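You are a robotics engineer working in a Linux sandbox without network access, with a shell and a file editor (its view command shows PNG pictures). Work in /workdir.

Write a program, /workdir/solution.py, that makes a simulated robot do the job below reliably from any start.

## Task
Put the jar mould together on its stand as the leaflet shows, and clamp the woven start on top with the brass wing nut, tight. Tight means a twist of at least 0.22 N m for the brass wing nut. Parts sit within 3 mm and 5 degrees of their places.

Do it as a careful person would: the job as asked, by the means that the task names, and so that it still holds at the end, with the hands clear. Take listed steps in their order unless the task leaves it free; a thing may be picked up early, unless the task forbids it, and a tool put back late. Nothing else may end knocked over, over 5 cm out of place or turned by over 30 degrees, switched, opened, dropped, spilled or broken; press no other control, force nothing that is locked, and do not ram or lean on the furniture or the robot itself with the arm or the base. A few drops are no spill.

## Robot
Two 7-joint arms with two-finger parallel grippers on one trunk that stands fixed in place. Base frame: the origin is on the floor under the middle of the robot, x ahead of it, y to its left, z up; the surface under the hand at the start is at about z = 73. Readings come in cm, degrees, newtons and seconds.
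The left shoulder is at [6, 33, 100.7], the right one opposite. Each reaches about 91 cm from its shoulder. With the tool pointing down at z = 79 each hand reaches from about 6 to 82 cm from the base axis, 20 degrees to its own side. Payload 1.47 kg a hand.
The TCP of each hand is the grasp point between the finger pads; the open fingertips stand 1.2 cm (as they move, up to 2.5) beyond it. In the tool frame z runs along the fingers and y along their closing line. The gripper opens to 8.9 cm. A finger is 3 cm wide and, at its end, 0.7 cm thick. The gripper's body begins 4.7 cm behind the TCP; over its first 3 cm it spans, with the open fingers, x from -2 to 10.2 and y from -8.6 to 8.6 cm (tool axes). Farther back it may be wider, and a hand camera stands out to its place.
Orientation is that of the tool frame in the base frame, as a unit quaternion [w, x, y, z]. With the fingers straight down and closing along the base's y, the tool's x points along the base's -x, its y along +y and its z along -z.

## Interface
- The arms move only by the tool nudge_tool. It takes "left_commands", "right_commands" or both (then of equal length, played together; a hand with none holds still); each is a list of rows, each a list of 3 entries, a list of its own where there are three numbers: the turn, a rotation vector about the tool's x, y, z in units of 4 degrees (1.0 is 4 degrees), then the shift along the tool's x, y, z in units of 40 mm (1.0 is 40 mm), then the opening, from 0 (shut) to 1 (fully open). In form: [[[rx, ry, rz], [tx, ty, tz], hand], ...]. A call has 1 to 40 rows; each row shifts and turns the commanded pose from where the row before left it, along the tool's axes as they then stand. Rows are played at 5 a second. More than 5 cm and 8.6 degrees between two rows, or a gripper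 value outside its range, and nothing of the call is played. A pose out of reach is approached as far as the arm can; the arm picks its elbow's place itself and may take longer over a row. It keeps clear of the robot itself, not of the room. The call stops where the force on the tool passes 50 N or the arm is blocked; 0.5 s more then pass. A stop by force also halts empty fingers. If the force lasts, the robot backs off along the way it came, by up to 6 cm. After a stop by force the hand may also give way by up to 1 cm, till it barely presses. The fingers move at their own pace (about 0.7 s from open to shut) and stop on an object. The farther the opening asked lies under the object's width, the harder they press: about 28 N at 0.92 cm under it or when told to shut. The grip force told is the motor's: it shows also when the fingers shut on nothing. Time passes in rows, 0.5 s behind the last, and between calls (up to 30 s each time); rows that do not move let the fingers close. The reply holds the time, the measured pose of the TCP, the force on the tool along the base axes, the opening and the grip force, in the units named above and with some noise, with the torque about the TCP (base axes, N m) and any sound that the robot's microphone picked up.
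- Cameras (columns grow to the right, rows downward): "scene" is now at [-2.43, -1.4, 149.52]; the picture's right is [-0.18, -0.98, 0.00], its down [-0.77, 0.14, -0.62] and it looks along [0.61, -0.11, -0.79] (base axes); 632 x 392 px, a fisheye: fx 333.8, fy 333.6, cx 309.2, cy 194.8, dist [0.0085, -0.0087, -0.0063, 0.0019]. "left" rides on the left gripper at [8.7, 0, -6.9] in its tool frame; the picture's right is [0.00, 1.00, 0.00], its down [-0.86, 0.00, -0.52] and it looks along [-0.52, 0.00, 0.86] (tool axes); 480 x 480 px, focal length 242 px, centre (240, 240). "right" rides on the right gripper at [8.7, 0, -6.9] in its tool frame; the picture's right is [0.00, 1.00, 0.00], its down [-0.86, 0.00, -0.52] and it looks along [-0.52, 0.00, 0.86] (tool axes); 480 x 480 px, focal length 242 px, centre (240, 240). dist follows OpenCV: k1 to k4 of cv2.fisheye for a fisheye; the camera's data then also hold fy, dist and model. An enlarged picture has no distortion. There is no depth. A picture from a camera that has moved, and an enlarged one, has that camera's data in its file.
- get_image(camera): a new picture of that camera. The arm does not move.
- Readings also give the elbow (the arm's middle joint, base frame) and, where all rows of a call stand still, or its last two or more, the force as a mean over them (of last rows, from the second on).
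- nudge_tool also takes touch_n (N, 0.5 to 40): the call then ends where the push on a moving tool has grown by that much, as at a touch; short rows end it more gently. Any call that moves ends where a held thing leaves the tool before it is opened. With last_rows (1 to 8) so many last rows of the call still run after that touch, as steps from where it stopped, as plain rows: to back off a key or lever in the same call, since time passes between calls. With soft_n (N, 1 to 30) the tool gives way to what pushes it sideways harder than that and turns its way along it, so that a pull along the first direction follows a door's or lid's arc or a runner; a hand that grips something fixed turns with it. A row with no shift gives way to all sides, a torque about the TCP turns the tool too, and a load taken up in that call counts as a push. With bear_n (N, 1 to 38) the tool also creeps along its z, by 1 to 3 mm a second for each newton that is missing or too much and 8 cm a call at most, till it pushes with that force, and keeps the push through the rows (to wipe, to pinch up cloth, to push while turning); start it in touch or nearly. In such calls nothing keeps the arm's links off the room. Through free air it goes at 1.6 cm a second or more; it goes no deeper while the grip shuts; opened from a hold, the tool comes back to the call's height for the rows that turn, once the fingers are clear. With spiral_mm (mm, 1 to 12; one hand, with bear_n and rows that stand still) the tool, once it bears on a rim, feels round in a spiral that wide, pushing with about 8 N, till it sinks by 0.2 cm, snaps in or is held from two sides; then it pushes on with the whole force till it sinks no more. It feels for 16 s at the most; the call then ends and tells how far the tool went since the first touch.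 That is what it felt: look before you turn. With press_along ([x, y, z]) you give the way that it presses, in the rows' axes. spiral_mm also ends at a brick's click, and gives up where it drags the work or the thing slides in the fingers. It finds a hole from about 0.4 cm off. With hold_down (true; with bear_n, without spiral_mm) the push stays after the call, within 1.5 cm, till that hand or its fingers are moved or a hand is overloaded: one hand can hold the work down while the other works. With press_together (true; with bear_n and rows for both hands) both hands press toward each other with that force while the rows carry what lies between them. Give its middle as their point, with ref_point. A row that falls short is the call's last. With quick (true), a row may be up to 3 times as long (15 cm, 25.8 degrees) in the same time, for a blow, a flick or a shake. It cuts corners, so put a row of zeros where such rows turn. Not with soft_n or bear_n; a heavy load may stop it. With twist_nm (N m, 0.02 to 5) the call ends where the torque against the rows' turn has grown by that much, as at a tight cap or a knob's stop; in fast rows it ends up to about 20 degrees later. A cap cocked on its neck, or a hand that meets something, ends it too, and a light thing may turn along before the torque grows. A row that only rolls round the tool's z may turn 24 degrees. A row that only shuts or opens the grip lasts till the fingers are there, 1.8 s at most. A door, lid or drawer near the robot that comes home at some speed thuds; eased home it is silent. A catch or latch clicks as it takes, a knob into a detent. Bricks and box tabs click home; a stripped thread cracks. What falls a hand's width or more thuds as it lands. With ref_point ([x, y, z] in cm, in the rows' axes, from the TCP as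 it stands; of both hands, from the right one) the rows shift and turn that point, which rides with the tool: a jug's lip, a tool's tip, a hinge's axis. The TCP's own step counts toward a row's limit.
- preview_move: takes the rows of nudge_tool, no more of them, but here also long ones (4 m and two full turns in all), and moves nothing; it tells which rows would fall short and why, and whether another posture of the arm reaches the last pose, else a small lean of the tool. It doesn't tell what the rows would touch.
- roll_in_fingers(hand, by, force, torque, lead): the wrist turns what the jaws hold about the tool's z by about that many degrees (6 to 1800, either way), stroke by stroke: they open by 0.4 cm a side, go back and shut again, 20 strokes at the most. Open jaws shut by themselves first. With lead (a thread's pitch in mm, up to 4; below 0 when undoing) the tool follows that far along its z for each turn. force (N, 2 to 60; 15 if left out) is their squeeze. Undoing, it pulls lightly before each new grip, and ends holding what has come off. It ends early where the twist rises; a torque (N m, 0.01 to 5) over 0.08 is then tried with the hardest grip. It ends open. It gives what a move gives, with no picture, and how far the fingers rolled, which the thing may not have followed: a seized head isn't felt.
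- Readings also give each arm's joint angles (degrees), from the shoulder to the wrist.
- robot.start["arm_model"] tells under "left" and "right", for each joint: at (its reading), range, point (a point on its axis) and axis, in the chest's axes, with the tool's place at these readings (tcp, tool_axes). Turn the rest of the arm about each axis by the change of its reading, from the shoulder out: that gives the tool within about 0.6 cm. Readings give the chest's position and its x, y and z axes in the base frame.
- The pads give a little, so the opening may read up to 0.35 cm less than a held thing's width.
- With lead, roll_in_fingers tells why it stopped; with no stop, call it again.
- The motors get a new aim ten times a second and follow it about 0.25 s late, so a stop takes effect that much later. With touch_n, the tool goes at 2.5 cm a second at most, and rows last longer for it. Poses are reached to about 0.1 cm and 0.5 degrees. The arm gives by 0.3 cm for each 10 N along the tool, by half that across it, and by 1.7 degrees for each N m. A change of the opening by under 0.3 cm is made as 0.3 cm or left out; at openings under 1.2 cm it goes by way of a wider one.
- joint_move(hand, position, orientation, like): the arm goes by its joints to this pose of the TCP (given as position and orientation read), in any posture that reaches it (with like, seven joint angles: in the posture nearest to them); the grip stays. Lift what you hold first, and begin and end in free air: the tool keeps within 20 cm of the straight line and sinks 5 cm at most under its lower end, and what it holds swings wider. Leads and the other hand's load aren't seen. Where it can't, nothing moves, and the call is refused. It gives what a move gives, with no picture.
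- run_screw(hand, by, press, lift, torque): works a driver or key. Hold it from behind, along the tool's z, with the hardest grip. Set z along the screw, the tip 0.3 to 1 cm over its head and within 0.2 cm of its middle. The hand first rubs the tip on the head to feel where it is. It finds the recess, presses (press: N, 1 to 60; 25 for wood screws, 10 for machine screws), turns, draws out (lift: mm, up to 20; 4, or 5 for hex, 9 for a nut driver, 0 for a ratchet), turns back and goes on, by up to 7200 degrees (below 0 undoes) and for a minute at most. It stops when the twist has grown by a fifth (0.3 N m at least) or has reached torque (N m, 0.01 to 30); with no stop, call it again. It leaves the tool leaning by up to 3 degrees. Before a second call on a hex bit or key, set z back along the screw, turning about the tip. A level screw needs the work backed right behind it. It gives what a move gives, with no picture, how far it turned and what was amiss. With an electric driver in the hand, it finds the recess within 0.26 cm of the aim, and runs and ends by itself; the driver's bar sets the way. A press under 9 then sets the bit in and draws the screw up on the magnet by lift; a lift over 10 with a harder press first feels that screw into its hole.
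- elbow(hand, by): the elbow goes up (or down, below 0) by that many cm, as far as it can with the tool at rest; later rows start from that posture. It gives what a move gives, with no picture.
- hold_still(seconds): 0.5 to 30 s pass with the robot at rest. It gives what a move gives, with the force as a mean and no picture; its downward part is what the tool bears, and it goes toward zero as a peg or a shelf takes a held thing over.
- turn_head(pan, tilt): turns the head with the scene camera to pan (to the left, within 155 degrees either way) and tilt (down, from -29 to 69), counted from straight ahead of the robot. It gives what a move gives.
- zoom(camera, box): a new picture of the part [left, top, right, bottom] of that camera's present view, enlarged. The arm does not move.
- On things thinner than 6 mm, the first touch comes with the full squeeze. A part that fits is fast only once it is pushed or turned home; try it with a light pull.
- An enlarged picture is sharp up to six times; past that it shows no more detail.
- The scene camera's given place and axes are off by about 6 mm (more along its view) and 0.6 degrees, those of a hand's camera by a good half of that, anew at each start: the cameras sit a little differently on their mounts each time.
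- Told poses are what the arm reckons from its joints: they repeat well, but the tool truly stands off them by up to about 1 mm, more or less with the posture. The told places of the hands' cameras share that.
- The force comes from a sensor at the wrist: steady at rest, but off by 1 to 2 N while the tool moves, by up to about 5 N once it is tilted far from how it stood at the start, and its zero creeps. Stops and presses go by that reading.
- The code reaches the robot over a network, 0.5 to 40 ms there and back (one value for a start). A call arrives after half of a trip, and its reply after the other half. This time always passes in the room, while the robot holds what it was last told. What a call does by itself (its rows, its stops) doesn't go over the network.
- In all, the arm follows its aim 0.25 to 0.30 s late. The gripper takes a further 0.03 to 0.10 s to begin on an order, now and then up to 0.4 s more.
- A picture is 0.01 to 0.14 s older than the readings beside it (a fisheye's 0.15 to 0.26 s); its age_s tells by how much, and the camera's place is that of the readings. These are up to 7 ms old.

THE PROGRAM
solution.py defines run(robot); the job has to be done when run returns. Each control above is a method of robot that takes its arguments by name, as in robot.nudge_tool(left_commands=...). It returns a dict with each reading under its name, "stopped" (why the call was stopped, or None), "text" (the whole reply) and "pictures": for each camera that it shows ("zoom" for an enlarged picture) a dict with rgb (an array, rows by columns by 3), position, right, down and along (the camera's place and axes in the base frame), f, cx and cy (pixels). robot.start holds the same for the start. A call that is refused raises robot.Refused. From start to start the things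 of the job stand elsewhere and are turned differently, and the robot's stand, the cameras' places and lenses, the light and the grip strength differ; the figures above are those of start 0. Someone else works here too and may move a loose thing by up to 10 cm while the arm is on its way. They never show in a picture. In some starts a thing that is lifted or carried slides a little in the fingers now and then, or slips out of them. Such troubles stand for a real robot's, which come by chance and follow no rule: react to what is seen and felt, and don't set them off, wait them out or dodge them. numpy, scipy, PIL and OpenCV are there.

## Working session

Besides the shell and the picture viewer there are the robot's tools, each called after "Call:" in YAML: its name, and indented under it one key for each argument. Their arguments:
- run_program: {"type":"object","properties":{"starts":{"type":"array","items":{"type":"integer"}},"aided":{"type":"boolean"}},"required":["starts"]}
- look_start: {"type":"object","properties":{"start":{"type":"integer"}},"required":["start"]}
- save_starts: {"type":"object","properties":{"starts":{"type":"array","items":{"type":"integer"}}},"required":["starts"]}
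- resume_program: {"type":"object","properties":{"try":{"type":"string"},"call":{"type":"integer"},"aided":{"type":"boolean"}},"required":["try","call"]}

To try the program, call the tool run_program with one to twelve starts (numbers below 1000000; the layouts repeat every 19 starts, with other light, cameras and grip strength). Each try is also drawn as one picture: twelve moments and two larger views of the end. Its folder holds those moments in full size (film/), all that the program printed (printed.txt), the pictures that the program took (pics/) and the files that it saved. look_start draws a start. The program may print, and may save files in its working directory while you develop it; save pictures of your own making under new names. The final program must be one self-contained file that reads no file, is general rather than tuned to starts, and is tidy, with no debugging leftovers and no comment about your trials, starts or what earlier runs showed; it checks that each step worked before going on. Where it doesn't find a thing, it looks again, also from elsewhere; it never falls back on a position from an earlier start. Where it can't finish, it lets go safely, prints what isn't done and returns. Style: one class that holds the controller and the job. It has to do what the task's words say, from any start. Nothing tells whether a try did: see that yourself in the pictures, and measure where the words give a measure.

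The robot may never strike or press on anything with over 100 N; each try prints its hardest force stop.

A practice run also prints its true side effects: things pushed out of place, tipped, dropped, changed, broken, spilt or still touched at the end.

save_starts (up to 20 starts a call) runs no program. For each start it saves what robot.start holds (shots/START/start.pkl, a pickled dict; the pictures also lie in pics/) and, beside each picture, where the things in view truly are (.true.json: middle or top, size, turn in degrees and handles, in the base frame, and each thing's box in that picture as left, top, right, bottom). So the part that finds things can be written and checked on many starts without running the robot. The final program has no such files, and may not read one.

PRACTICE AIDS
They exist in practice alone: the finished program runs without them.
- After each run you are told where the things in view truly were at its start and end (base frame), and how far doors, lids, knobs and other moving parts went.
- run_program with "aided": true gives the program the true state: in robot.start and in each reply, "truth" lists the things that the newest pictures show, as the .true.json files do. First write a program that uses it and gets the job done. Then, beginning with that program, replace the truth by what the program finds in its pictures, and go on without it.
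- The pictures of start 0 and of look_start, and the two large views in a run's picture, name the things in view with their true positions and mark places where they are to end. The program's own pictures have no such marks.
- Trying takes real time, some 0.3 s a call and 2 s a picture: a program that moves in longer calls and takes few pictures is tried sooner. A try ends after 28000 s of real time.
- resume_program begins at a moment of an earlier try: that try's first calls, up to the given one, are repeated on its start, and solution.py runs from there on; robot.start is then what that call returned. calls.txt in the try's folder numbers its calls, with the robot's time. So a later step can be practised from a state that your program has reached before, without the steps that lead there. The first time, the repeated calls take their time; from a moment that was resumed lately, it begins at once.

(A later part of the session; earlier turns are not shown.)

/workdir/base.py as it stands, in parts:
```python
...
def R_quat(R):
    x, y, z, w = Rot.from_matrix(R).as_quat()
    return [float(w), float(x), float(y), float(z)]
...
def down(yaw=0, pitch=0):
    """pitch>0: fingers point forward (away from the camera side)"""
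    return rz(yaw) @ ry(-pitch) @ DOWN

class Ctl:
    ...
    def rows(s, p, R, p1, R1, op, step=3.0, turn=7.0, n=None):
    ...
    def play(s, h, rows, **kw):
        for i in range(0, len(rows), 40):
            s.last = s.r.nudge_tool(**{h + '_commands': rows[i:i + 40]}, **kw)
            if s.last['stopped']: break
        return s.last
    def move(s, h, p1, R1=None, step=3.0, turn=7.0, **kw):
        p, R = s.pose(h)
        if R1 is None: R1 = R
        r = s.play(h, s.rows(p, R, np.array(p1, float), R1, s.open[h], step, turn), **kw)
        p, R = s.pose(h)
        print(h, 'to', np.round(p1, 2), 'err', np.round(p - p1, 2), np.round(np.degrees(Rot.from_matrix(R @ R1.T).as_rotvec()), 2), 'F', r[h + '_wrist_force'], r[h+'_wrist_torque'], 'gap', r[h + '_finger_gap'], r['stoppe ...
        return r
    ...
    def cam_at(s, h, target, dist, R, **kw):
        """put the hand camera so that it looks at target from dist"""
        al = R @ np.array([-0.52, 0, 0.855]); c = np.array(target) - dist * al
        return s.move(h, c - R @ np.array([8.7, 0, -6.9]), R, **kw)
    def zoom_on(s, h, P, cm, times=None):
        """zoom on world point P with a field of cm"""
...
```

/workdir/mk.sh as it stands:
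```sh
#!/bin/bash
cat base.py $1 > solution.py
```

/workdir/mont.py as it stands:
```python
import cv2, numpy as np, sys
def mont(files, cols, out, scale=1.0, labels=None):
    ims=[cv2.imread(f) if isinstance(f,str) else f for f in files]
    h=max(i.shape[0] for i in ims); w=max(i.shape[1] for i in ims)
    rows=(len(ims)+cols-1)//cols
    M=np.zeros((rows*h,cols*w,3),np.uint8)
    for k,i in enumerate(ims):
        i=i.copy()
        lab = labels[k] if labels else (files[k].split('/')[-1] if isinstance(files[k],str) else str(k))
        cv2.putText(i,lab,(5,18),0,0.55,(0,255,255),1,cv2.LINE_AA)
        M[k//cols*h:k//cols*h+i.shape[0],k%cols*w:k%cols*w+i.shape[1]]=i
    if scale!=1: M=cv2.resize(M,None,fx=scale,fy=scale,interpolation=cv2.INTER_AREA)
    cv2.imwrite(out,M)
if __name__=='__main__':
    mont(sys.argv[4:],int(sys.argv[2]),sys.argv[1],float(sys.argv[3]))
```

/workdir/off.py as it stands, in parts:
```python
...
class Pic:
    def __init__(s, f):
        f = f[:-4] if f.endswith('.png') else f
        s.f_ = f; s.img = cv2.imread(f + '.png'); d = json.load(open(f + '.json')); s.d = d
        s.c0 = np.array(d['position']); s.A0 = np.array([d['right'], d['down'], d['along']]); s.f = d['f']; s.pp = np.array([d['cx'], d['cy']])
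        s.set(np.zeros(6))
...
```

```bash
cd /workdir; cut -c1-330 runs/006_start0/printed.txt | sed 's/ J .*//' ; F=($(ls runs/006*/pics/*.png | grep -v 000_)); echo ${#F[@]}; python3 mont.py v/a.png 6 0.66 ${F[@]:0:24}
```

```text
left to [ 30  30 110] err [ 0.    0.   -0.01] [ 0.   -0.34  0.  ] F [-0.1, 0.1, -0.2] [-0.02, -0.01, 0.0] gap 8.89 None t 1.8
right to [ 59.75 -29.    96.  ] err [0.01 0.02 0.06] [-0.08 -0.08  0.08] F [0.0, 0.1, 0.0] [-0.02, 0.0, 0.01] gap 8.89 None t 5.2
right grip 3 2.96 0.0 F [0.1, 0.0, -0.1] [-0.01, 0.01, 0.01] [59.76, -28.97, 96.07] None
right to [ 59.75 -29.    87.8 ] err [-0.04  0.09 -0.03] [-0.    0.16 -0.  ] F [0.2, 0.1, -0.1] [-0.02, 0.03, 0.01] gap 2.96 None t 10.3
right grip 0 1.36 27.9 F [0.2, 0.0, 0.0] [-0.02, 0.03, 0.0] [59.7, -28.91, 87.79] None
right to [ 59.75 -29.    92.  ] err [ 0.05 -0.03  0.01] [0. 0. 0.] F [0.1, 0.0, -0.7] [-0.01, 0.0, 0.01] gap 1.36 None t 14.1
right to [ 59.75 -29.   104.  ] err [ 0.   -0.08  0.01] [0.16 0.16 0.08] F [0.1, 0.2, -1.0] [-0.03, 0.01, 0.0] gap 1.36 None t 15.6
right to [ 40 -10 108] err [0.   0.   0.05] [-0.16  0.16  0.  ] F [0.2, 0.0, -0.7] [-0.01, 0.03, 0.01] gap 1.36 None t 18.2
left to [ 35.39   2.67 103.25] err [ 0.01 -0.05  0.09] [-0.24  0.16 -0.  ] F [-0.6, 0.8, -0.3] [-0.11, -0.07, 0.04] gap 8.89 None t 21.5
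[{'name': 'narrow key stave', 'centre': [38.9, -10.1, 100.5], 'size': [3.8, 4.4, 13.1], 'yaw': -180.0, 'tilt': 0, 'foot_top_z': [94.0, 107.1]}, {'name': 'narrow key stave', 'centre': [58.5, -38.5, 80.3], 'size': [3.8, 4.4, 13.1], 'yaw': 180.0, 'tilt': 0, 'foot_top_z': [73.7, 86.8]}, {'name': 'narrow key stave', 'centre': [58.5, 
right to [ 40 -10 108] err [-0.01  0.01 -0.08] [ 0.    0.   -0.21] F [0.0, -0.1, -0.6] [0.02, -0.02, 0.02] gap 1.36 None t 22.7
[{'name': 'narrow key stave', 'centre': [39.0, -10.5, 100.5], 'size': [3.8, 4.4, 13.1], 'yaw': -160.0, 'tilt': 0, 'foot_top_z': [93.9, 107.0]}, {'name': 'narrow key stave', 'centre': [58.5, -38.5, 80.3], 'size': [3.8, 4.4, 13.1], 'yaw': 180.0, 'tilt': 0, 'foot_top_z': [73.7, 86.8]}, {'name': 'narrow key stave', 'centre': [58.5, 
right to [ 40 -10 108] err [-0.04  0.05  0.02] [ 0.06 -0.1   0.25] F [-0.1, 0.0, -0.8] [-0.02, 0.0, 0.01] gap 1.36 None t 24.8
[{'name': 'narrow key stave', 'centre': [39.0, -9.5, 100.5], 'size': [3.8, 4.4, 13.1], 'yaw': 155.0, 'tilt': 0, 'foot_top_z': [94.0, 107.1]}, {'name': 'narrow key stave', 'centre': [58.5, -38.5, 80.3], 'size': [3.8, 4.4, 13.1], 'yaw': 180.0, 'tilt': 0, 'foot_top_z': [73.7, 86.8]}, {'name': 'narrow key stave', 'centre': [58.5, -4
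right to [ 40 -10 108] err [ 0.01 -0.02  0.01] [-0.13  0.09  0.17] F [-0.1, -0.1, -0.7] [0.0, -0.01, 0.01] gap 1.36 None t 27.0
[{'name': 'narrow key stave', 'centre': [39.7, -8.9, 100.5], 'size': [3.8, 4.4, 13.1], 'yaw': 110.0, 'tilt': 0, 'foot_top_z': [94.0, 107.1]}, {'name': 'narrow key stave', 'centre': [58.5, -38.5, 80.3], 'size': [3.8, 4.4, 13.1], 'yaw': 180.0, 'tilt': 0, 'foot_top_z': [73.7, 86.8]}, {'name': 'narrow key stave', 'centre': [58.5, -4
right to [ 40 -10 108] err [ 0.06  0.02 -0.02] [-0.07 -0.09 -0.37] F [0.1, 0.1, -0.7] [-0.02, 0.02, 0.01] gap 1.36 None t 30.3
[{'name': 'narrow key stave', 'centre': [41.4, -9.7, 100.5], 'size': [3.8, 4.4, 13.1], 'yaw': 20.0, 'tilt': 1, 'foot_top_z': [93.9, 107.1]}, {'name': 'narrow key stave', 'centre': [58.5, -38.5, 80.3], 'size': [3.8, 4.4, 13.1], 'yaw': 180.0, 'tilt': 0, 'foot_top_z': [73.7, 86.8]}, {'name': 'narrow key stave', 'centre': [58.5, -48
right to [ 40 -10 108] err [ 0.02 -0.02  0.  ] [ 0.32 -0.06 -0.36] F [0.1, 0.1, -0.7] [-0.01, 0.0, 0.0] gap 1.36 None t 35.2
right to [ 40 -10 108] err [ 0.04 -0.01 -0.01] [-0.38  0.17  0.28] F [0.0, 0.1, -0.6] [-0.02, 0.01, 0.01] gap 1.36 None t 39.6
[{'name': 'narrow key stave', 'centre': [40.5, -11.3, 100.6], 'size': [3.8, 4.4, 13.1], 'yaw': -70.0, 'tilt': 1, 'foot_top_z': [94.0, 107.2]}, {'name': 'narrow key stave', 'centre': [58.5, -38.5, 80.3], 'size': [3.8, 4.4, 13.1], 'yaw': 180.0, 'tilt': 0, 'foot_top_z': [73.7, 86.8]}, {'name': 'narrow key stave', 'centre': [58.5, -
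right to [ 59.75 -29.   104.  ] err [ 0.05 -0.01 -0.05] [ 0.   -0.16  0.16] F [0.3, 0.0, -0.6] [-0.01, 0.03, 0.01] gap 1.36 None t 43.6
right to [ 59.75 -29.    91.  ] err [-0.1   0.02 -0.06] [0.08 0.24 0.  ] F [0.0, 0.0, -0.6] [0.0, -0.01, 0.0] gap 1.36 None t 45.2
right to [ 59.75 -29.    87.8 ] err [0.02 0.03 0.  ] [-0.08  0.08  0.  ] F [0.0, 0.0, -0.1] [-0.03, -0.01, 0.01] gap 1.36 None t 48.0
right grip 3 2.96 0.1 F [0.0, 0.1, 0.1] [-0.01, 0.0, 0.01] [59.77, -28.97, 87.8] None
right to [ 59.75 -29.   104.  ] err [-0.05  0.04  0.02] [ 0.   -0.    0.16] F [0.0, 0.1, -0.3] [-0.01, 0.0, 0.01] gap 2.96 None t 50.8
right to [ 35 -35 104] err [-0.07  0.01 -0.07] [ 0.46 -0.23  0.  ] F [-0.3, -0.3, -0.4] [0.03, -0.03, 0.01] gap 2.96 None t 54.0
left to [ 45.   14.5 104. ] err [-0.02 -0.02  0.08] [-0.14 -0.16  0.08] F [0.1, 0.0, -0.1] [-0.01, 0.0, -0.02] gap 8.89 None t 56.8
left grip 6.2 6.2 0.1 F [-0.2, 0.1, -0.1] [-0.02, -0.03, -0.02] [44.98, 14.5, 104.06] None
left to [55.65 14.5  92.14] err [-0.04  0.04 -0.01] [0.22 0.09 0.06] F [-0.6, 0.3, -0.2] [-0.06, -0.09, -0.04] gap 6.2 None t 59.7
left to [58.65 14.5  86.94] err [ 0.07 -0.07 -0.04] [ 0.11 -0.02  0.03] F [-0.3, 0.5, -0.1] [-0.09, -0.05, -0.04] gap 6.2 None t 62.7
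left grip 0 4.72 27.0 F [-0.5, 0.2, 4.6] [0.1, -0.14, -0.02] [58.83, 14.4, 87.27] None
left to [58.83 14.4  91.27] err [-0.12  0.07 -0.33] [-0.08  0.36 -0.14] F [-0.5, 0.2, -1.5] [-0.04, -0.08, -0.02] gap 4.72 None t 66.6
left to [ 58.71  14.47 104.94] err [-0.09 -0.01  0.03] [0.11 0.   0.03] F [-0.5, 0.3, -1.5] [-0.04, -0.08, -0.04] gap 4.72 None t 68.3
left to [ 42  12 106] err [ 0.    0.09 -0.13] [-0.02 -0.11 -0.36] F [-0.7, 0.0, -1.1] [0.0, -0.08, -0.01] gap 4.72 None t 70.2
right to [ 26.75   9.31 103.31] err [ 0.16  0.03 -0.24] [-0.19  0.15 -0.3 ] F [-0.1, 0.2, 0.5] [-0.03, 0.04, -0.03] gap 2.96 None t 74.0
[{'name': 'wide mould stave', 'centre': [58.5, 24.0, 80.3], 'size': [3.8, 7.8, 13.1], 'yaw': -180.0, 'tilt': 0, 'foot_top_z': [73.7, 86.8]}, {'name': 'wide mould stave', 'centre': [42.0, 12.1, 98.9], 'size': [3.8, 7.8, 13.1], 'yaw': 180.0, 'tilt': 3, 'foot_top_z': [92.3, 105.6]}, {'name': 'wide mould stave', 'centre': [58.5, 5.0
23
```

View /workdir/v/a.png

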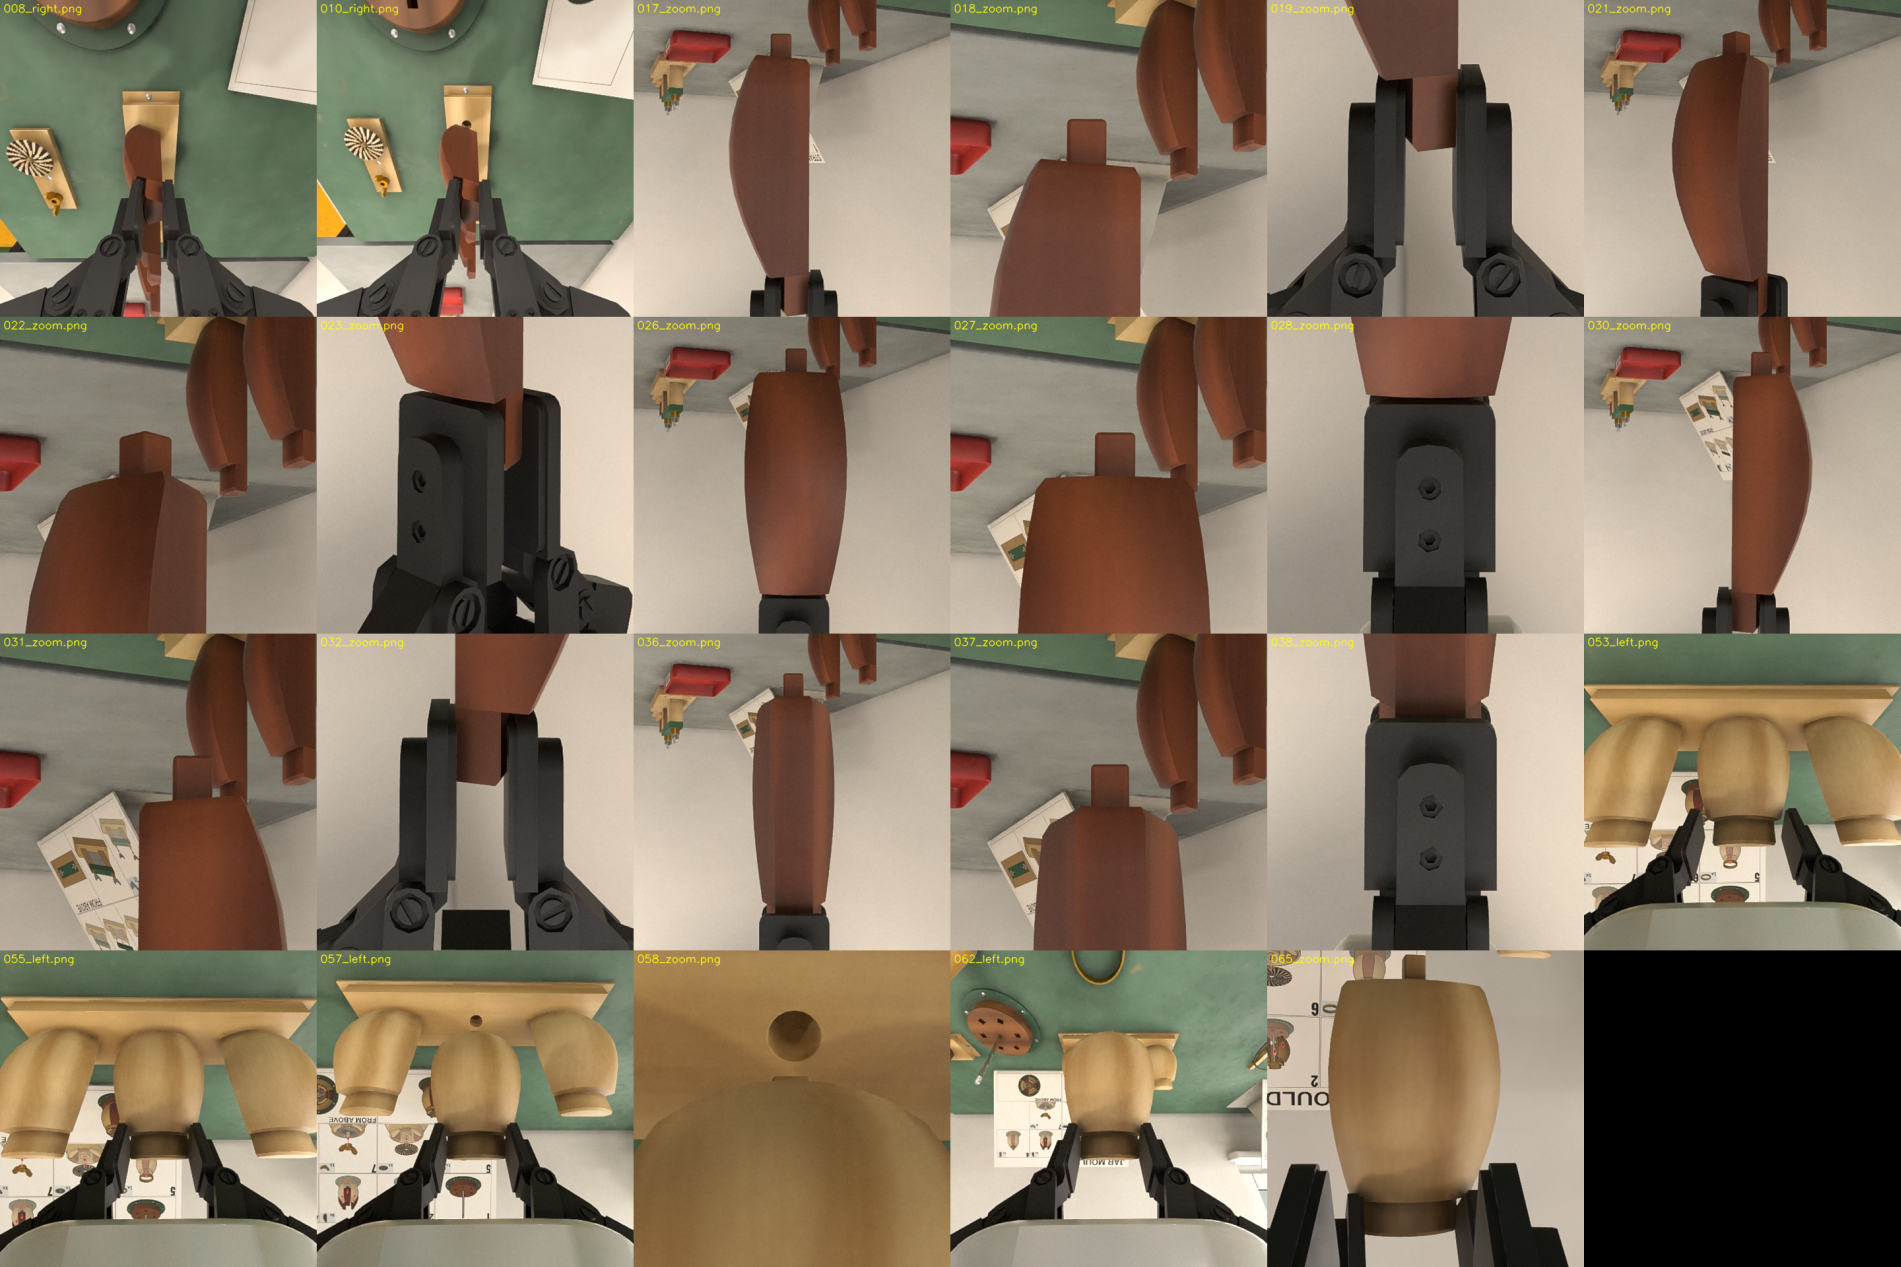

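```bash
cd /workdir; cat > geo.py <<'EOF'
import numpy as np, cv2, json
from scipy.spatial import ConvexHull
from scipy.spatial.transform import Rotation as Rot

def pose(p=(0, 0, 0), R=np.eye(3)):
    T = np.eye(4); T[:3, :3] = R; T[:3, 3] = p
    return T
def turn(axis, deg):
    return pose(R=Rot.from_euler(axis, deg, degrees=True).as_matrix())
def apply(T, P):
    return np.asarray(P, float) @ T[:3, :3].T + T[:3, 3]
inv = np.linalg.inv

class Solid:
    def __init__(s, V):
        hull = ConvexHull(V); s.V = V = np.asarray(V, float)
        N = hull.equations[:, :3]
        s.planes = hull.equations[np.unique(hull.equations.round(4), axis=0, return_index=True)[1]]
        E = [(np.delete(hull.simplices[i], k), i, j) for i, nb in enumerate(hull.neighbors) for k, j in enumerate(nb) if i < j and N[i] @ N[j] < 1 - 1e-7]
        s.ends = V[np.array([e[0] for e in E])]
        s.n1, s.n2 = N[[e[1] for e in E]], N[[e[2] for e in E]]
        s.sharp = (s.n1 * s.n2).sum(1) < 0.85
    def outline(s, eye):
        v = eye - s.ends[:, 0]
        f1, f2 = (s.n1 * v).sum(1) > 0, (s.n2 * v).sum(1) > 0
        return s.ends[(f1 != f2) | (f1 & f2 & s.sharp)]
    def hides(s, P, eye, margin=-0.02):
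        a = P @ s.planes[:, :3].T + s.planes[:, 3] - margin
        b = (eye - P) @ s.planes[:, :3].T
        t = -a / np.where(np.abs(b) < 1e-9, 1e-9, b)
        return np.where(b < 0, t, 0).max(1).clip(0) < np.where(b >= 0, t, 1).min(1).clip(None, 1)

def circle(r, z, n=48):
    a = np.arange(n) * 2 * np.pi / n
    return np.c_[r * np.cos(a), r * np.sin(a), np.full(n, float(z))]
def loop(P):
    return np.stack([P, np.roll(P, -1, 0)], 1)
def lathe(prof, n=48):
    return Solid(np.vstack([circle(r, z, n) for r, z in prof]))
def box(x, y, z):
    return Solid([(a, b, c) for a in x for b in y for c in z])

class Shape:
    def __init__(s, solids, lines=()):
        s.solids = solids; s.lines = np.vstack(lines) if len(lines) else np.zeros((0, 2, 3))
    def edges(s, eye, step):
        E = np.vstack([x.outline(eye) for x in s.solids] + [s.lines])
        d = E[:, 1] - E[:, 0]; L = np.linalg.norm(d, axis=1); cum = np.cumsum(L)
        t = np.arange(step / 2, cum[-1], step); i = np.searchsorted(cum, t)
        return E[i, 1] - d[i] * ((cum[i] - t) / L[i])[:, None], d[i] / L[i, None]
    def hides(s, P, eye, margin=-0.02):
        h = np.zeros(len(P), bool)
        for x in s.solids: h |= x.hides(P, eye, margin)
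        return h

def wedge(prof, half, xin, gap=0.0, n=12):
    V = []
    for r, z in prof:
        h = np.radians(half) - np.arcsin(gap / r)
        a = np.linspace(-h, h, n + 1)
        V += [(r * np.cos(t), r * np.sin(t), z) for t in a]
        y = xin * np.tan(np.radians(half)) - gap / np.cos(np.radians(half))
        V += [(xin, y, z), (xin, -y, z)]
    return Solid(V)

class Pic:
    def __init__(s, f):
        f = f[:-4] if f.endswith('.png') else f
        s.name = f; s.img = cv2.imread(f + '.png'); d = json.load(open(f + '.json')); s.d = d
        s.T0 = pose(d['position'], np.array([d['right'], d['down'], d['along']]).T); s.f = d['f']; s.pp = np.array([d['cx'], d['cy']]); s.T = s.T0
    def set(s, e):
        s.T = s.T0 @ pose(e[:3], Rot.from_rotvec(np.radians(e[3:6])).as_matrix())
    def proj(s, P):
        q = apply(inv(s.T), P)
        return s.pp + s.f * q[..., :2] / q[..., 2:]
    def ray(s, uv):
        uv = np.asarray(uv, float)
        d = np.concatenate([(uv - s.pp) / s.f, np.ones(uv.shape[:-1] + (1,))], -1) @ s.T[:3, :3].T
        return d / np.linalg.norm(d, axis=-1, keepdims=True)
    def onz(s, uv, z):
        d = s.ray(uv); c = s.T[:3, 3]; return c + d * ((z - c[2]) / d[..., 2:])
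def draw(pic, items, step=0.1, img=None, col=(255, 255, 0), k=1):
    img = cv2.resize(pic.img, None, fx=k, fy=k, interpolation=cv2.INTER_CUBIC) if img is None else img
    for sh, T in items:
        P, _ = sh.edges(apply(inv(T), pic.T[:3, 3]), step); P = apply(T, P); ok = np.ones(len(P), bool)
        for s2, T2 in items: ok &= ~s2.hides(apply(inv(T2), P), apply(inv(T2), pic.T[:3, 3]))
        for u, v in pic.proj(P[ok]):
            u, v = (u + .5) * k - .5, (v + .5) * k - .5
            if 0 <= u < img.shape[1] - 1 and 0 <= v < img.shape[0] - 1: img[int(round(v)), int(round(u))] = col
    return img
EOF
python3 - <<'EOF'
import sys; sys.path.insert(0,'/workdir')
from geo import *
p=Pic('/workdir/runs/006_start0/pics/017_zoom'); print(p.d)
img=p.img.astype(float)
# silhouette by redness
b,g,r=[img[...,i] for i in range(3)]
m=((r-g)/(r+g+1)>0.1)
n,l,st,ce=cv2.connectedComponentsWithStats(m.astype(np.uint8))
k=l[250,220]
for v in range(44,480,8):
    xs=np.where(l[v]==k)[0]
    if len(xs)==0: continue
    out=[]
    for u in (xs.min()-.5,xs.max()+.5):
        d=p.ray([u,v]); c=p.T[:3,3]; P=c+d*((-10.1-c[1])/d[1]); out+= [round(P[0],2),round(P[2],2)]
    print(v,out)
EOF
```

```text
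{'position': [31.63, 12.58, 99.83], 'right': [0.9393, 0.3429, -0.0043], 'down': [0.0142, -0.0263, 0.9996], 'along': [0.3427, -0.939, -0.0296], 'f': 768.9, 'cx': 241.6, 'cy': 225.7, 'age_s': 0.031}
52 [np.float64(38.79), np.float64(93.72), np.float64(39.74), np.float64(93.63)]
60 [np.float64(38.75), np.float64(93.98), np.float64(39.78), np.float64(93.89)]
68 [np.float64(38.76), np.float64(94.23), np.float64(39.78), np.float64(94.14)]
76 [np.float64(38.76), np.float64(94.48), np.float64(39.78), np.float64(94.39)]
84 [np.float64(38.02), np.float64(94.78), np.float64(39.78), np.float64(94.65)]
92 [np.float64(37.86), np.float64(95.04), np.float64(40.6), np.float64(94.84)]
100 [np.float64(37.77), np.float64(95.3), np.float64(40.74), np.float64(95.09)]
108 [np.float64(37.64), np.float64(95.55), np.float64(40.74), np.float64(95.34)]
116 [np.float64(37.52), np.float64(95.8), np.float64(40.74), np.float64(95.6)]
124 [np.float64(37.43), np.float64(96.05), np.float64(40.74), np.float64(95.86)]
132 [np.float64(37.34), np.float64(96.3), np.float64(40.74), np.float64(96.11)]
140 [np.float64(37.15), np.float64(96.56), np.float64(40.74), np.float64(96.37)]
148 [np.float64(37.19), np.float64(96.8), np.float64(40.74), np.float64(96.62)]
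156 [np.float64(37.13), np.float64(97.04), np.float64(40.74), np.float64(96.88)]
164 [np.float64(37.07), np.float64(97.29), np.float64(40.74), np.float64(97.14)]
172 [np.float64(37.01), np.float64(97.53), np.float64(40.74), np.float64(97.39)]
180 [np.float64(36.95), np.float64(97.78), np.float64(40.71), np.float64(97.65)]
188 [np.float64(36.92), np.float64(98.02), np.float64(40.75), np.float64(97.9)]
196 [np.float64(36.89), np.float64(98.26), np.float64(40.71), np.float64(98.16)]
204 [np.float64(36.86), np.float64(98.51), np.float64(40.71), np.float64(98.41)]
212 [np.float64(36.83), np.float64(98.75), np.float64(40.71), np.float64(98.67)]
220 [np.float64(36.8), np.float64(98.99), np.float64(40.72), np.float64(98.92)]
228 [np.float64(36.8), np.float64(99.23), np.float64(40.72), np.float64(99.18)]
236 [np.float64(36.81), np.float64(99.47), np.float64(40.72), np.float64(99.43)]
244 [np.float64(36.81), np.float64(99.71), np.float64(40.72), np.float64(99.68)]
252 [np.float64(36.84), np.float64(99.95), np.float64(40.72), np.float64(99.94)]
260 [np.float64(36.87), np.float64(100.19), np.float64(40.72), np.float64(100.19)]
268 [np.float64(36.91), np.float64(100.43), np.float64(40.72), np.float64(100.45)]
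276 [np.float64(36.97), np.float64(100.67), np.float64(40.72), np.float64(100.7)]
284 [np.float64(36.97), np.float64(100.91), np.float64(40.72), np.float64(100.95)]
292 [np.float64(37.03), np.float64(101.15), np.float64(40.72), np.float64(101.21)]
300 [np.float64(37.1), np.float64(101.39), np.float64(40.72), np.float64(101.46)]
308 [np.float64(37.19), np.float64(101.63), np.float64(40.73), np.float64(101.71)]
316 [np.float64(37.26), np.float64(101.87), np.float64(40.73), np.float64(101.96)]
324 [np.float64(37.35), np.float64(102.12), np.float64(40.73), np.float64(102.22)]
332 [np.float64(37.41), np.float64(102.36), np.float64(40.73), np.float64(102.47)]
340 [np.float64(37.54), np.float64(102.6), np.float64(40.69), np.float64(102.72)]
348 [np.float64(37.63), np.float64(102.85), np.float64(40.73), np.float64(102.97)]
356 [np.float64(37.73), np.float64(103.09), np.float64(40.7), np.float64(103.22)]
364 [np.float64(37.86), np.float64(103.34), np.float64(40.7), np.float64(103.48)]
372 [np.float64(37.95), np.float64(103.59), np.float64(40.7), np.float64(103.73)]
380 [np.float64(38.05), np.float64(103.83), np.float64(40.7), np.float64(103.98)]
388 [np.float64(38.18), np.float64(104.08), np.float64(40.7), np.float64(104.23)]
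396 [np.float64(38.3), np.float64(104.33), np.float64(40.7), np.float64(104.48)]
404 [np.float64(38.43), np.float64(104.58), np.float64(40.7), np.float64(104.73)]
412 [np.float64(38.56), np.float64(104.84), np.float64(40.74), np.float64(104.99)]
420 [np.float64(38.6), np.float64(105.08), np.float64(40.77), np.float64(105.24)]
428 [np.float64(38.57), np.float64(105.32), np.float64(40.74), np.float64(105.49)]
436 [np.float64(39.28), np.float64(105.62), np.float64(40.71), np.float64(105.73)]
444 [np.float64(39.31), np.float64(105.87), np.float64(40.71), np.float64(105.98)]
452 [np.float64(39.31), np.float64(106.11), np.float64(40.67), np.float64(106.23)]
460 [np.float64(39.31), np.float64(106.36), np.float64(40.67), np.float64(106.48)]
468 [np.float64(39.38), np.float64(106.61), np.float64(40.68), np.float64(106.73)]
476 [np.float64(39.54), np.float64(106.87), np.float64(40.37), np.float64(106.95)]
```

```bash
cd /workdir; cat > shapefit.py <<'EOF'
from geo import *
from scipy.spatial import cKDTree
from scipy.optimize import least_squares
from scipy.ndimage import map_coordinates
def samples(pic, items, step, vis=True, occ=()):
    UV=[];NN=[]
    for sh,T in items:
        P,D=sh.edges(apply(inv(T),pic.T[:3,3]),step); P=apply(T,P); D=D@T[:3,:3].T
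        ok=np.ones(len(P),bool)
        if vis:
            for s2,T2 in list(items)+list(occ): ok&=~s2.hides(apply(inv(T2),P),apply(inv(T2),pic.T[:3,3]))
        uv=pic.proj(P); t=pic.proj(P+0.01*D)-uv; t/=np.linalg.norm(t,axis=1,keepdims=True)+1e-12
        ok&=(uv>6).all(1)&(uv<np.array(pic.img.shape[1::-1])-7).all(1)
        UV.append(uv[ok]);NN.append(np.c_[-t[:,1],t[:,0]][ok])
    return np.vstack(UV),np.vstack(NN)
def measure(pic,uv,n,rng):
    if not hasattr(pic,'sm'): pic.sm=cv2.GaussianBlur(np.sqrt(pic.img.astype(np.float32)),(0,0),0.8)
    d=np.arange(-rng-1,rng+1.01,0.5); t=np.c_[n[:,1],-n[:,0]]
    pr=0
    for o in (-2,0,2):
        q=(uv+o*t)[:,None]+d[None,:,None]*n[:,None]
        pr=pr+np.stack([map_coordinates(pic.sm[...,c],[q[...,1],q[...,0]],order=1,mode='nearest') for c in range(3)],-1)/3
    g=np.linalg.norm(pr[:,2:]-pr[:,:-2],axis=-1); d=d[1:-1]
    k=np.argmax((g*np.exp(-0.5*(d/rng)**2))[:,1:-1],1)+1; i=np.arange(len(k))
    a,b,c=g[i,k-1],g[i,k],g[i,k+1]
    ok=(b>=a)&(b>=c)&(b>0.22)
    off=d[k]+0.25*(a-c)/(a-2*b+c-1e-9)
    return (uv+off[:,None]*n)[ok],n[ok]
def dist(pic,items,m,mn,step=0.04):
    uv,n=samples(pic,items,step,False)
    if len(uv)==0 or len(m)==0: return np.zeros(len(m))
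    f=lambda u,n:np.c_[u,8*(n[:,0]**2-n[:,1]**2),16*n[:,0]*n[:,1]]
    _,j=cKDTree(f(uv,n)).query(f(m,mn))
    return ((m-uv[j])*n[j]).sum(1)*np.sign((n[j]*mn).sum(1))
def fit(views, build, P, sig, rounds=(20,12,6,4,3), jit=(0.04,0.1)):
    """views: list of (pic, keys); build(P)->dict key->(Shape,T); P: dict of scalars; sig: prior sigma for the free ones; cam error keys start with cam"""
    names=list(sig); x0=np.array([P[k] for k in names]); x=x0.copy(); sg=np.array([sig[k] for k in names])
    J=np.zeros((len(views),6)); js=np.r_[[jit[0]]*3,[jit[1]]*3]
    def cam(Q,pic): return np.array([Q.get(pic.cam+str(i),0) for i in range(6)])
    for rng in rounds:
        Q=dict(P,**dict(zip(names,x))); M=build(Q); obs=[]
        for i,(pic,keys) in enumerate(views):
            pic.set(cam(Q,pic)+J[i]); uv,n=samples(pic,[M[k] for k in keys],0.15); obs.append(measure(pic,uv,n,rng))
        for it in range(2):
            Q=dict(P,**dict(zip(names,x))); M=build(Q)
            def res(Q,M,i,dj=0):
                pic,keys=views[i]; pic.set(cam(Q,pic)+J[i]+dj); return dist(pic,[M[k] for k in keys],*obs[i])
            r=[res(Q,M,i) for i in range(len(views))]; N=len(x)+6*len(views); A=[np.zeros((len(a),N)) for a in r]
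            for k,nm in enumerate(names):
                h=0.003 if sg[k]<3 else 0.02
                Q2=dict(Q); Q2[nm]+=h; M2=build(Q2) if not nm.startswith('cam') else M
                for i,(pic,keys) in enumerate(views):
                    if nm.startswith('cam'):
                        if nm[:-1]!=pic.cam: continue
                    elif all(np.array_equal(M[q][1],M2[q][1]) and len(M[q][0].lines)==len(M2[q][0].lines) and np.array_equal(M[q][0].lines,M2[q][0].lines) and all(np.array_equal(a.V,b.V) for a,b in zip(M[q][0].solids,M2[q][0].solids)) for q in keys): continue
                    d=(res(Q2,M2,i)-r[i]); d[np.abs(d)>0.6]=0; A[i][:,k]=d/h
            for i in range(len(views)):
                for k in range(6):
                    d=(res(Q,M,i,np.eye(6)[k]*0.003)-r[i]); d[np.abs(d)>0.6]=0; A[i][:,len(x)+6*i+k]=d/0.003
            A=np.vstack(A); r=np.concatenate(r); w=1/(1+(r/(rng/4))**2)/4
            S=np.r_[sg,np.tile(js,len(views))]; H=A.T@(A*w[:,None])+np.diag(1/S**2)
            dx=-np.linalg.solve(H,A.T@(w*r)+np.r_[x-x0,J.ravel()]/S**2)
            x+=dx[:len(x)]; J+=dx[len(x):].reshape(-1,6)
        print(rng,'med',np.median(np.abs(r)).round(2),len(r),flush=True)
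    sd=np.sqrt(np.diag(inv(H)))
    print(', '.join(f'{k}={v:.3f}({s:.3f})' for k,v,s in zip(names,x,sd)))
    Q=dict(P,**dict(zip(names,x))); M=build(Q)
    for i,(pic,keys) in enumerate(views): pic.set(cam(Q,pic)+J[i])
    return Q,M,J
EOF
cat > sf1.py <<'EOF'
from shapefit import *
from mont import mont
import pickle
D='runs/005_start0/pics/'
def V(i,*keys):
    p=Pic(D+f'{i:03d}_zoom'); p.cam='camR'; return (p,keys)
def build(P):
    M={}
    h=P['hole']/2
    sq=np.array([[-h,-h,0],[h,-h,0],[h,h,0],[-h,h,0]])+[P['hr'],0,0]
    M['stand']=(Shape([lathe([(P['sr'],-2.5),(P['sr'],0)],64),lathe([(P['rod'],0.0),(P['rod'],P['rh']-P['ch']),(P['tipr'],P['rh'])],24)],[loop(apply(turn('z',30+60*k),sq)) for k in range(6)]),pose([P['sx'],P['sy'],P['sz']])@turn('z',P['syaw']))
    M['core']=(Shape([lathe([(P['cr'],1.5),(P['cr'],P['csh'])]),lathe([(P['br'],P['csh']),(P['br'],P['ctop'])])],[loop(circle(P['chole'],P['ctop']))]),pose([P['cx'],P['cy'],73]))
    M['hoop']=(Shape([lathe([(P['ho'],0),(P['ho'],P['hh'])],24)],[loop(circle(P['hi'],P['hh'],24))]),pose([P['hx'],P['hy'],73])@turn('z',P['hyaw']))
    return M
P=dict(hole=1.08,hr=3.92,sr=6.1,rod=.39,rh=13.4,ch=.15,tipr=.27,sx=54,sy=-12,sz=76.5,syaw=0,cr=2.3,csh=9.9,br=1.15,ctop=11.85,chole=.46,cx=39.2,cy=-10.5,ho=4.1,hi=3.85,hh=1.6,hx=40.9,hy=10.5,hyaw=-147)
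P.update({f'camR{i}':v for i,v in enumerate([-0.3,-0.35,0,0,0,0])})
import sys
from off import Pic as P2, tri
views=[V(i,'stand') for i in (5,8,12,15,19,22,26,29)]
sig=dict(hole=.1,hr=.1,sr=.3,sx=.3,sy=.3,sz=.5,syaw=.05,**{f'camR{i}':.4 for i in range(6)})
Q,M,J=fit(views,build,P,sig,rounds=(20,12,6))
pickle.dump(Q,open('Q1.pkl','wb'))
views+= [V(i,'stand') for i in (6,13,16,20,23,27,30)]+[V(i,'core') for i in (34,35,38,39,41,42)]+[V(i,'hoop') for i in (46,48)]
for p,k in views: p.set([Q[f'camR{i}'] for i in range(6)])
mont([draw(p,[M[q] for q in k],0.03) for p,k in [views[i] for i in (0,5,8,12,15,19,20,21)]],4,'v/a.png',0.8)
EOF
time python3 sf1.py
```

```text
20 med 6.76 3026
12 med 3.41 2204
6 med 1.3 1447
hole=0.634(0.014), hr=3.872(0.017), sr=6.034(0.021), sx=53.996(0.026), sy=-11.904(0.024), sz=76.600(0.085), syaw=0.027(0.048), camR0=-0.588(0.033), camR1=-0.129(0.064), camR2=0.333(0.120), camR3=0.279(0.099), camR4=0.767(0.062), camR5=-0.084(0.094)
real	0m4.504s
user	0m5.099s
sys	0m0.188s
```

View /workdir/v/a.png

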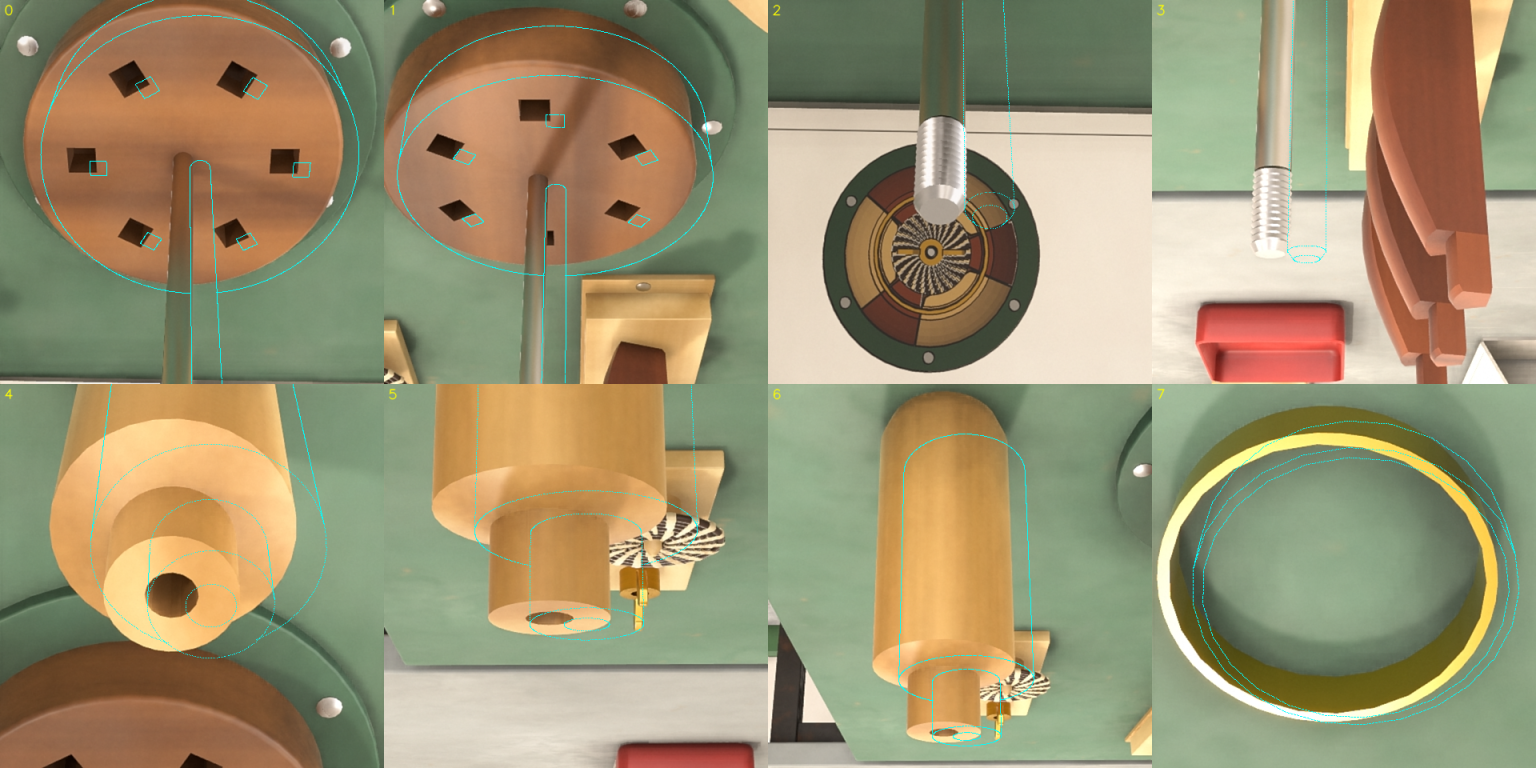

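```bash
cd /workdir; python3 - <<'EOF'
s=open('sf1.py').read()
s=s.replace("[-0.3,-0.35,0,0,0,0]","[0.42,-0.35,0,0,0,0]")
s=s.replace("for p,k in views: p.set([Q[f'camR{i}'] for i in range(6)])\n","""sig.update(rod=.05,rh=.5,ch=.1,tipr=.1,cr=.05,csh=.3,br=.1,ctop=.03,chole=.1,cx=.04,cy=.04,ho=.05,hi=.1,hh=.03,hx=.04,hy=.04,hyaw=3)
Q,M,J=fit(views,build,Q,sig,rounds=(24,16,10,6,4,3,3))
print(J.round(2))
pickle.dump(Q,open('Q1.pkl','wb'))
""")
open('sf1.py','w').write(s)
EOF
time python3 sf1.py
```

```text
20 med 2.86 4603
12 med 0.6 4894
6 med 0.44 4659
hole=1.076(0.005), hr=3.914(0.011), sr=6.132(0.017), sx=53.989(0.017), sy=-11.894(0.019), sz=76.461(0.058), syaw=-0.006(0.043), camR0=0.423(0.020), camR1=-0.370(0.033), camR2=0.130(0.089), camR3=-0.668(0.053), camR4=0.128(0.043), camR5=0.093(0.055)
24 med 0.73 8504
16 med 0.58 8397
10 med 0.48 8162
6 med 0.4 7716
4 med 0.35 7220
3 med 0.34 6685
3 med 0.33 6698
hole=1.044(0.005), hr=3.786(0.006), sr=5.940(0.009), sx=54.042(0.016), sy=-11.885(0.016), sz=76.535(0.040), syaw=-0.000(0.042), camR0=0.398(0.015), camR1=-0.265(0.017), camR2=1.042(0.027), camR3=-0.551(0.034), camR4=0.182(0.031), camR5=0.111(0.045), rod=0.364(0.003), rh=13.032(0.031), ch=0.150(0.100), tipr=0.391(0.002), cr=2.354(0.004), csh=9.658(0.018), br=1.194(0.003), ctop=11.878(0.016), chole=0.460(0.004), cx=39.205(0.017), cy=-10.448(0.019), ho=3.882(0.002), hi=3.869(0.001), hh=1.594(0.002), hx=41.011(0.002), hy=10.543(0.002), hyaw=-147.010(0.039)
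[[ 0.02 -0.   -0.01 -0.07 -0.1  -0.12]
 [-0.05 -0.03 -0.02  0.16 -0.16  0.02]
 [ 0.   -0.01 -0.   -0.04 -0.08 -0.05]
 [-0.    0.02  0.04 -0.08  0.05  0.03]
 [ 0.01 -0.03  0.    0.04  0.17  0.12]
 [ 0.02 -0.    0.01 -0.07  0.02 -0.03]
 [-0.01 -0.01 -0.01  0.04 -0.05  0.01]
 [ 0.02  0.02  0.02 -0.13  0.04 -0.07]
 [-0.    0.   -0.   -0.   -0.01 -0.  ]
 [-0.   -0.02  0.01  0.06 -0.02 -0.  ]
 [ 0.01  0.01 -0.   -0.06  0.02 -0.01]
 [ 0.01 -0.01  0.    0.07  0.1   0.04]
 [ 0.02  0.01 -0.01 -0.04  0.04 -0.02]
 [-0.02 -0.01 -0.02  0.03 -0.04 -0.01]
 [ 0.02 -0.    0.    0.01  0.07 -0.02]
 [-0.    0.04 -0.01 -0.03 -0.07 -0.04]
 [-0.01  0.03  0.   -0.07 -0.06 -0.03]
 [-0.03  0.02 -0.01  0.01  0.07  0.1 ]
 [-0.02 -0.   -0.   -0.03  0.07  0.08]
 [-0.   -0.    0.02  0.06 -0.   -0.  ]
 [ 0.   -0.    0.01  0.04  0.01  0.02]
 [ 0.04 -0.01  0.    0.1   0.07 -0.01]
 [-0.03 -0.   -0.01  0.02 -0.13  0.  ]]
real	0m18.858s
user	0m20.956s
sys	0m0.216s
```

View /workdir/v/a.png

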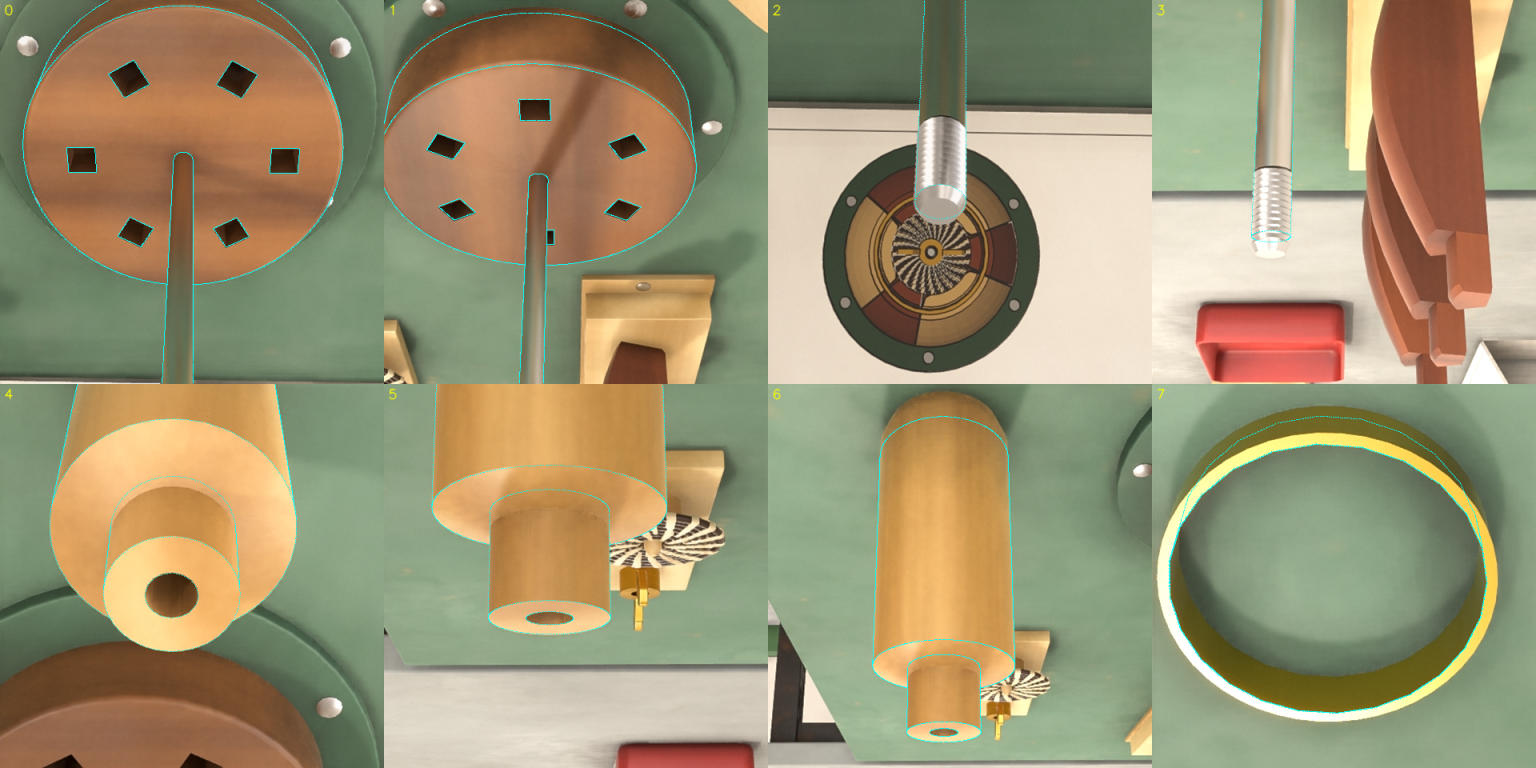

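```bash
cd /workdir; cat > e5.py <<'EOF'

def run(robot):
    c = Ctl(robot)
    S = np.array([54, -12, 77.])
    c.move('left', [30, 40, 112], down())
    c.move('right', [50, -14, 104], down())
    for yaw, pitch, d, off in ((0, -25, 28, (0,0,0)), (0, -25, 46, (0,0,0)), (0, -25, 30, (0,-14,0)), (0, -25, 30, (0,12,0)), (0, -25, 30, (-10,0,0)), (0, 0, 30, (0,0,0)), (0, 0, 50, (0,0,0)), (-90, 0, 30, (0,0,0)), (-90, 0, 30, (-14,0,0)),(-180, 0, 30, (0,0,0)), (-180, 0, 30, (-8,-12,0))):
        c.cam_at('right', S + off, d, down(yaw, pitch))
        c.zoom_on('right', S, 15)
    c.move('right', [50, -14, 104], down(-90))
    robot.hold_still(seconds=0.5)
    # fine motion
    def show(tag):
        p, R = c.pose('right'); print(tag, p, np.degrees(Rot.from_matrix(R @ down(-90).T).as_rotvec()).round(2), c.last['right_wrist_force'], c.last['right_wrist_torque'], c.last['time'])
    show('a')
    for i in range(3):
        c.play('right', [[[0,0,0],[0,0,0],1]]); show('zero')
    c.last = robot.hold_still(seconds=2); show('hold')
    for i in range(5):
        c.play('right', [[[0,0,0],[0.005,0,0],1]]); show('tx .02')
    for i in range(5):
        c.play('right', [[[0,0,0],[0,0.0125,0],1]]); show('ty .05')
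    for i in range(5):
        c.play('right', [[[0.025,0,0],[0,0,0],1]]); show('rx .1')
    for i in range(5):
        c.move('right', [50, -14, 104], down(-90)); show('back')
    p, R = c.pose('right')
    r = robot.preview_move(right_commands=c.rows(p, R, np.array([80, 10, 95]), R, 1, n=4)); print({k: v for k, v in r.items()})
    r = robot.preview_move(right_commands=c.rows(p, R, p, down(60), 1, n=4)); print(r['text'])
    r = robot.preview_move(right_commands=c.rows(p, R, p + [0, 0, 3], R, 1, n=1)); print(r['text'])
    r = robot.joint_move(hand='right', position=[50, -30, 100], orientation=R_quat(down(-100))); print(r['text']); c.last = r
    r = robot.joint_move(hand='right', position=[50, -14, 100], orientation=R_quat(down(-90)), like=[50, 0, -40, 110, 0, 70, -70]); print(r['text'][:900])
    r = robot.zoom(camera='scene', box=[0, 0, 632, 392]); print({k: v for k, v in r['pictures']['zoom'].items() if k != 'rgb'}, r['pictures']['zoom']['rgb'].shape)
EOF
./mk.sh e5.py
```

```text
(no output)
```

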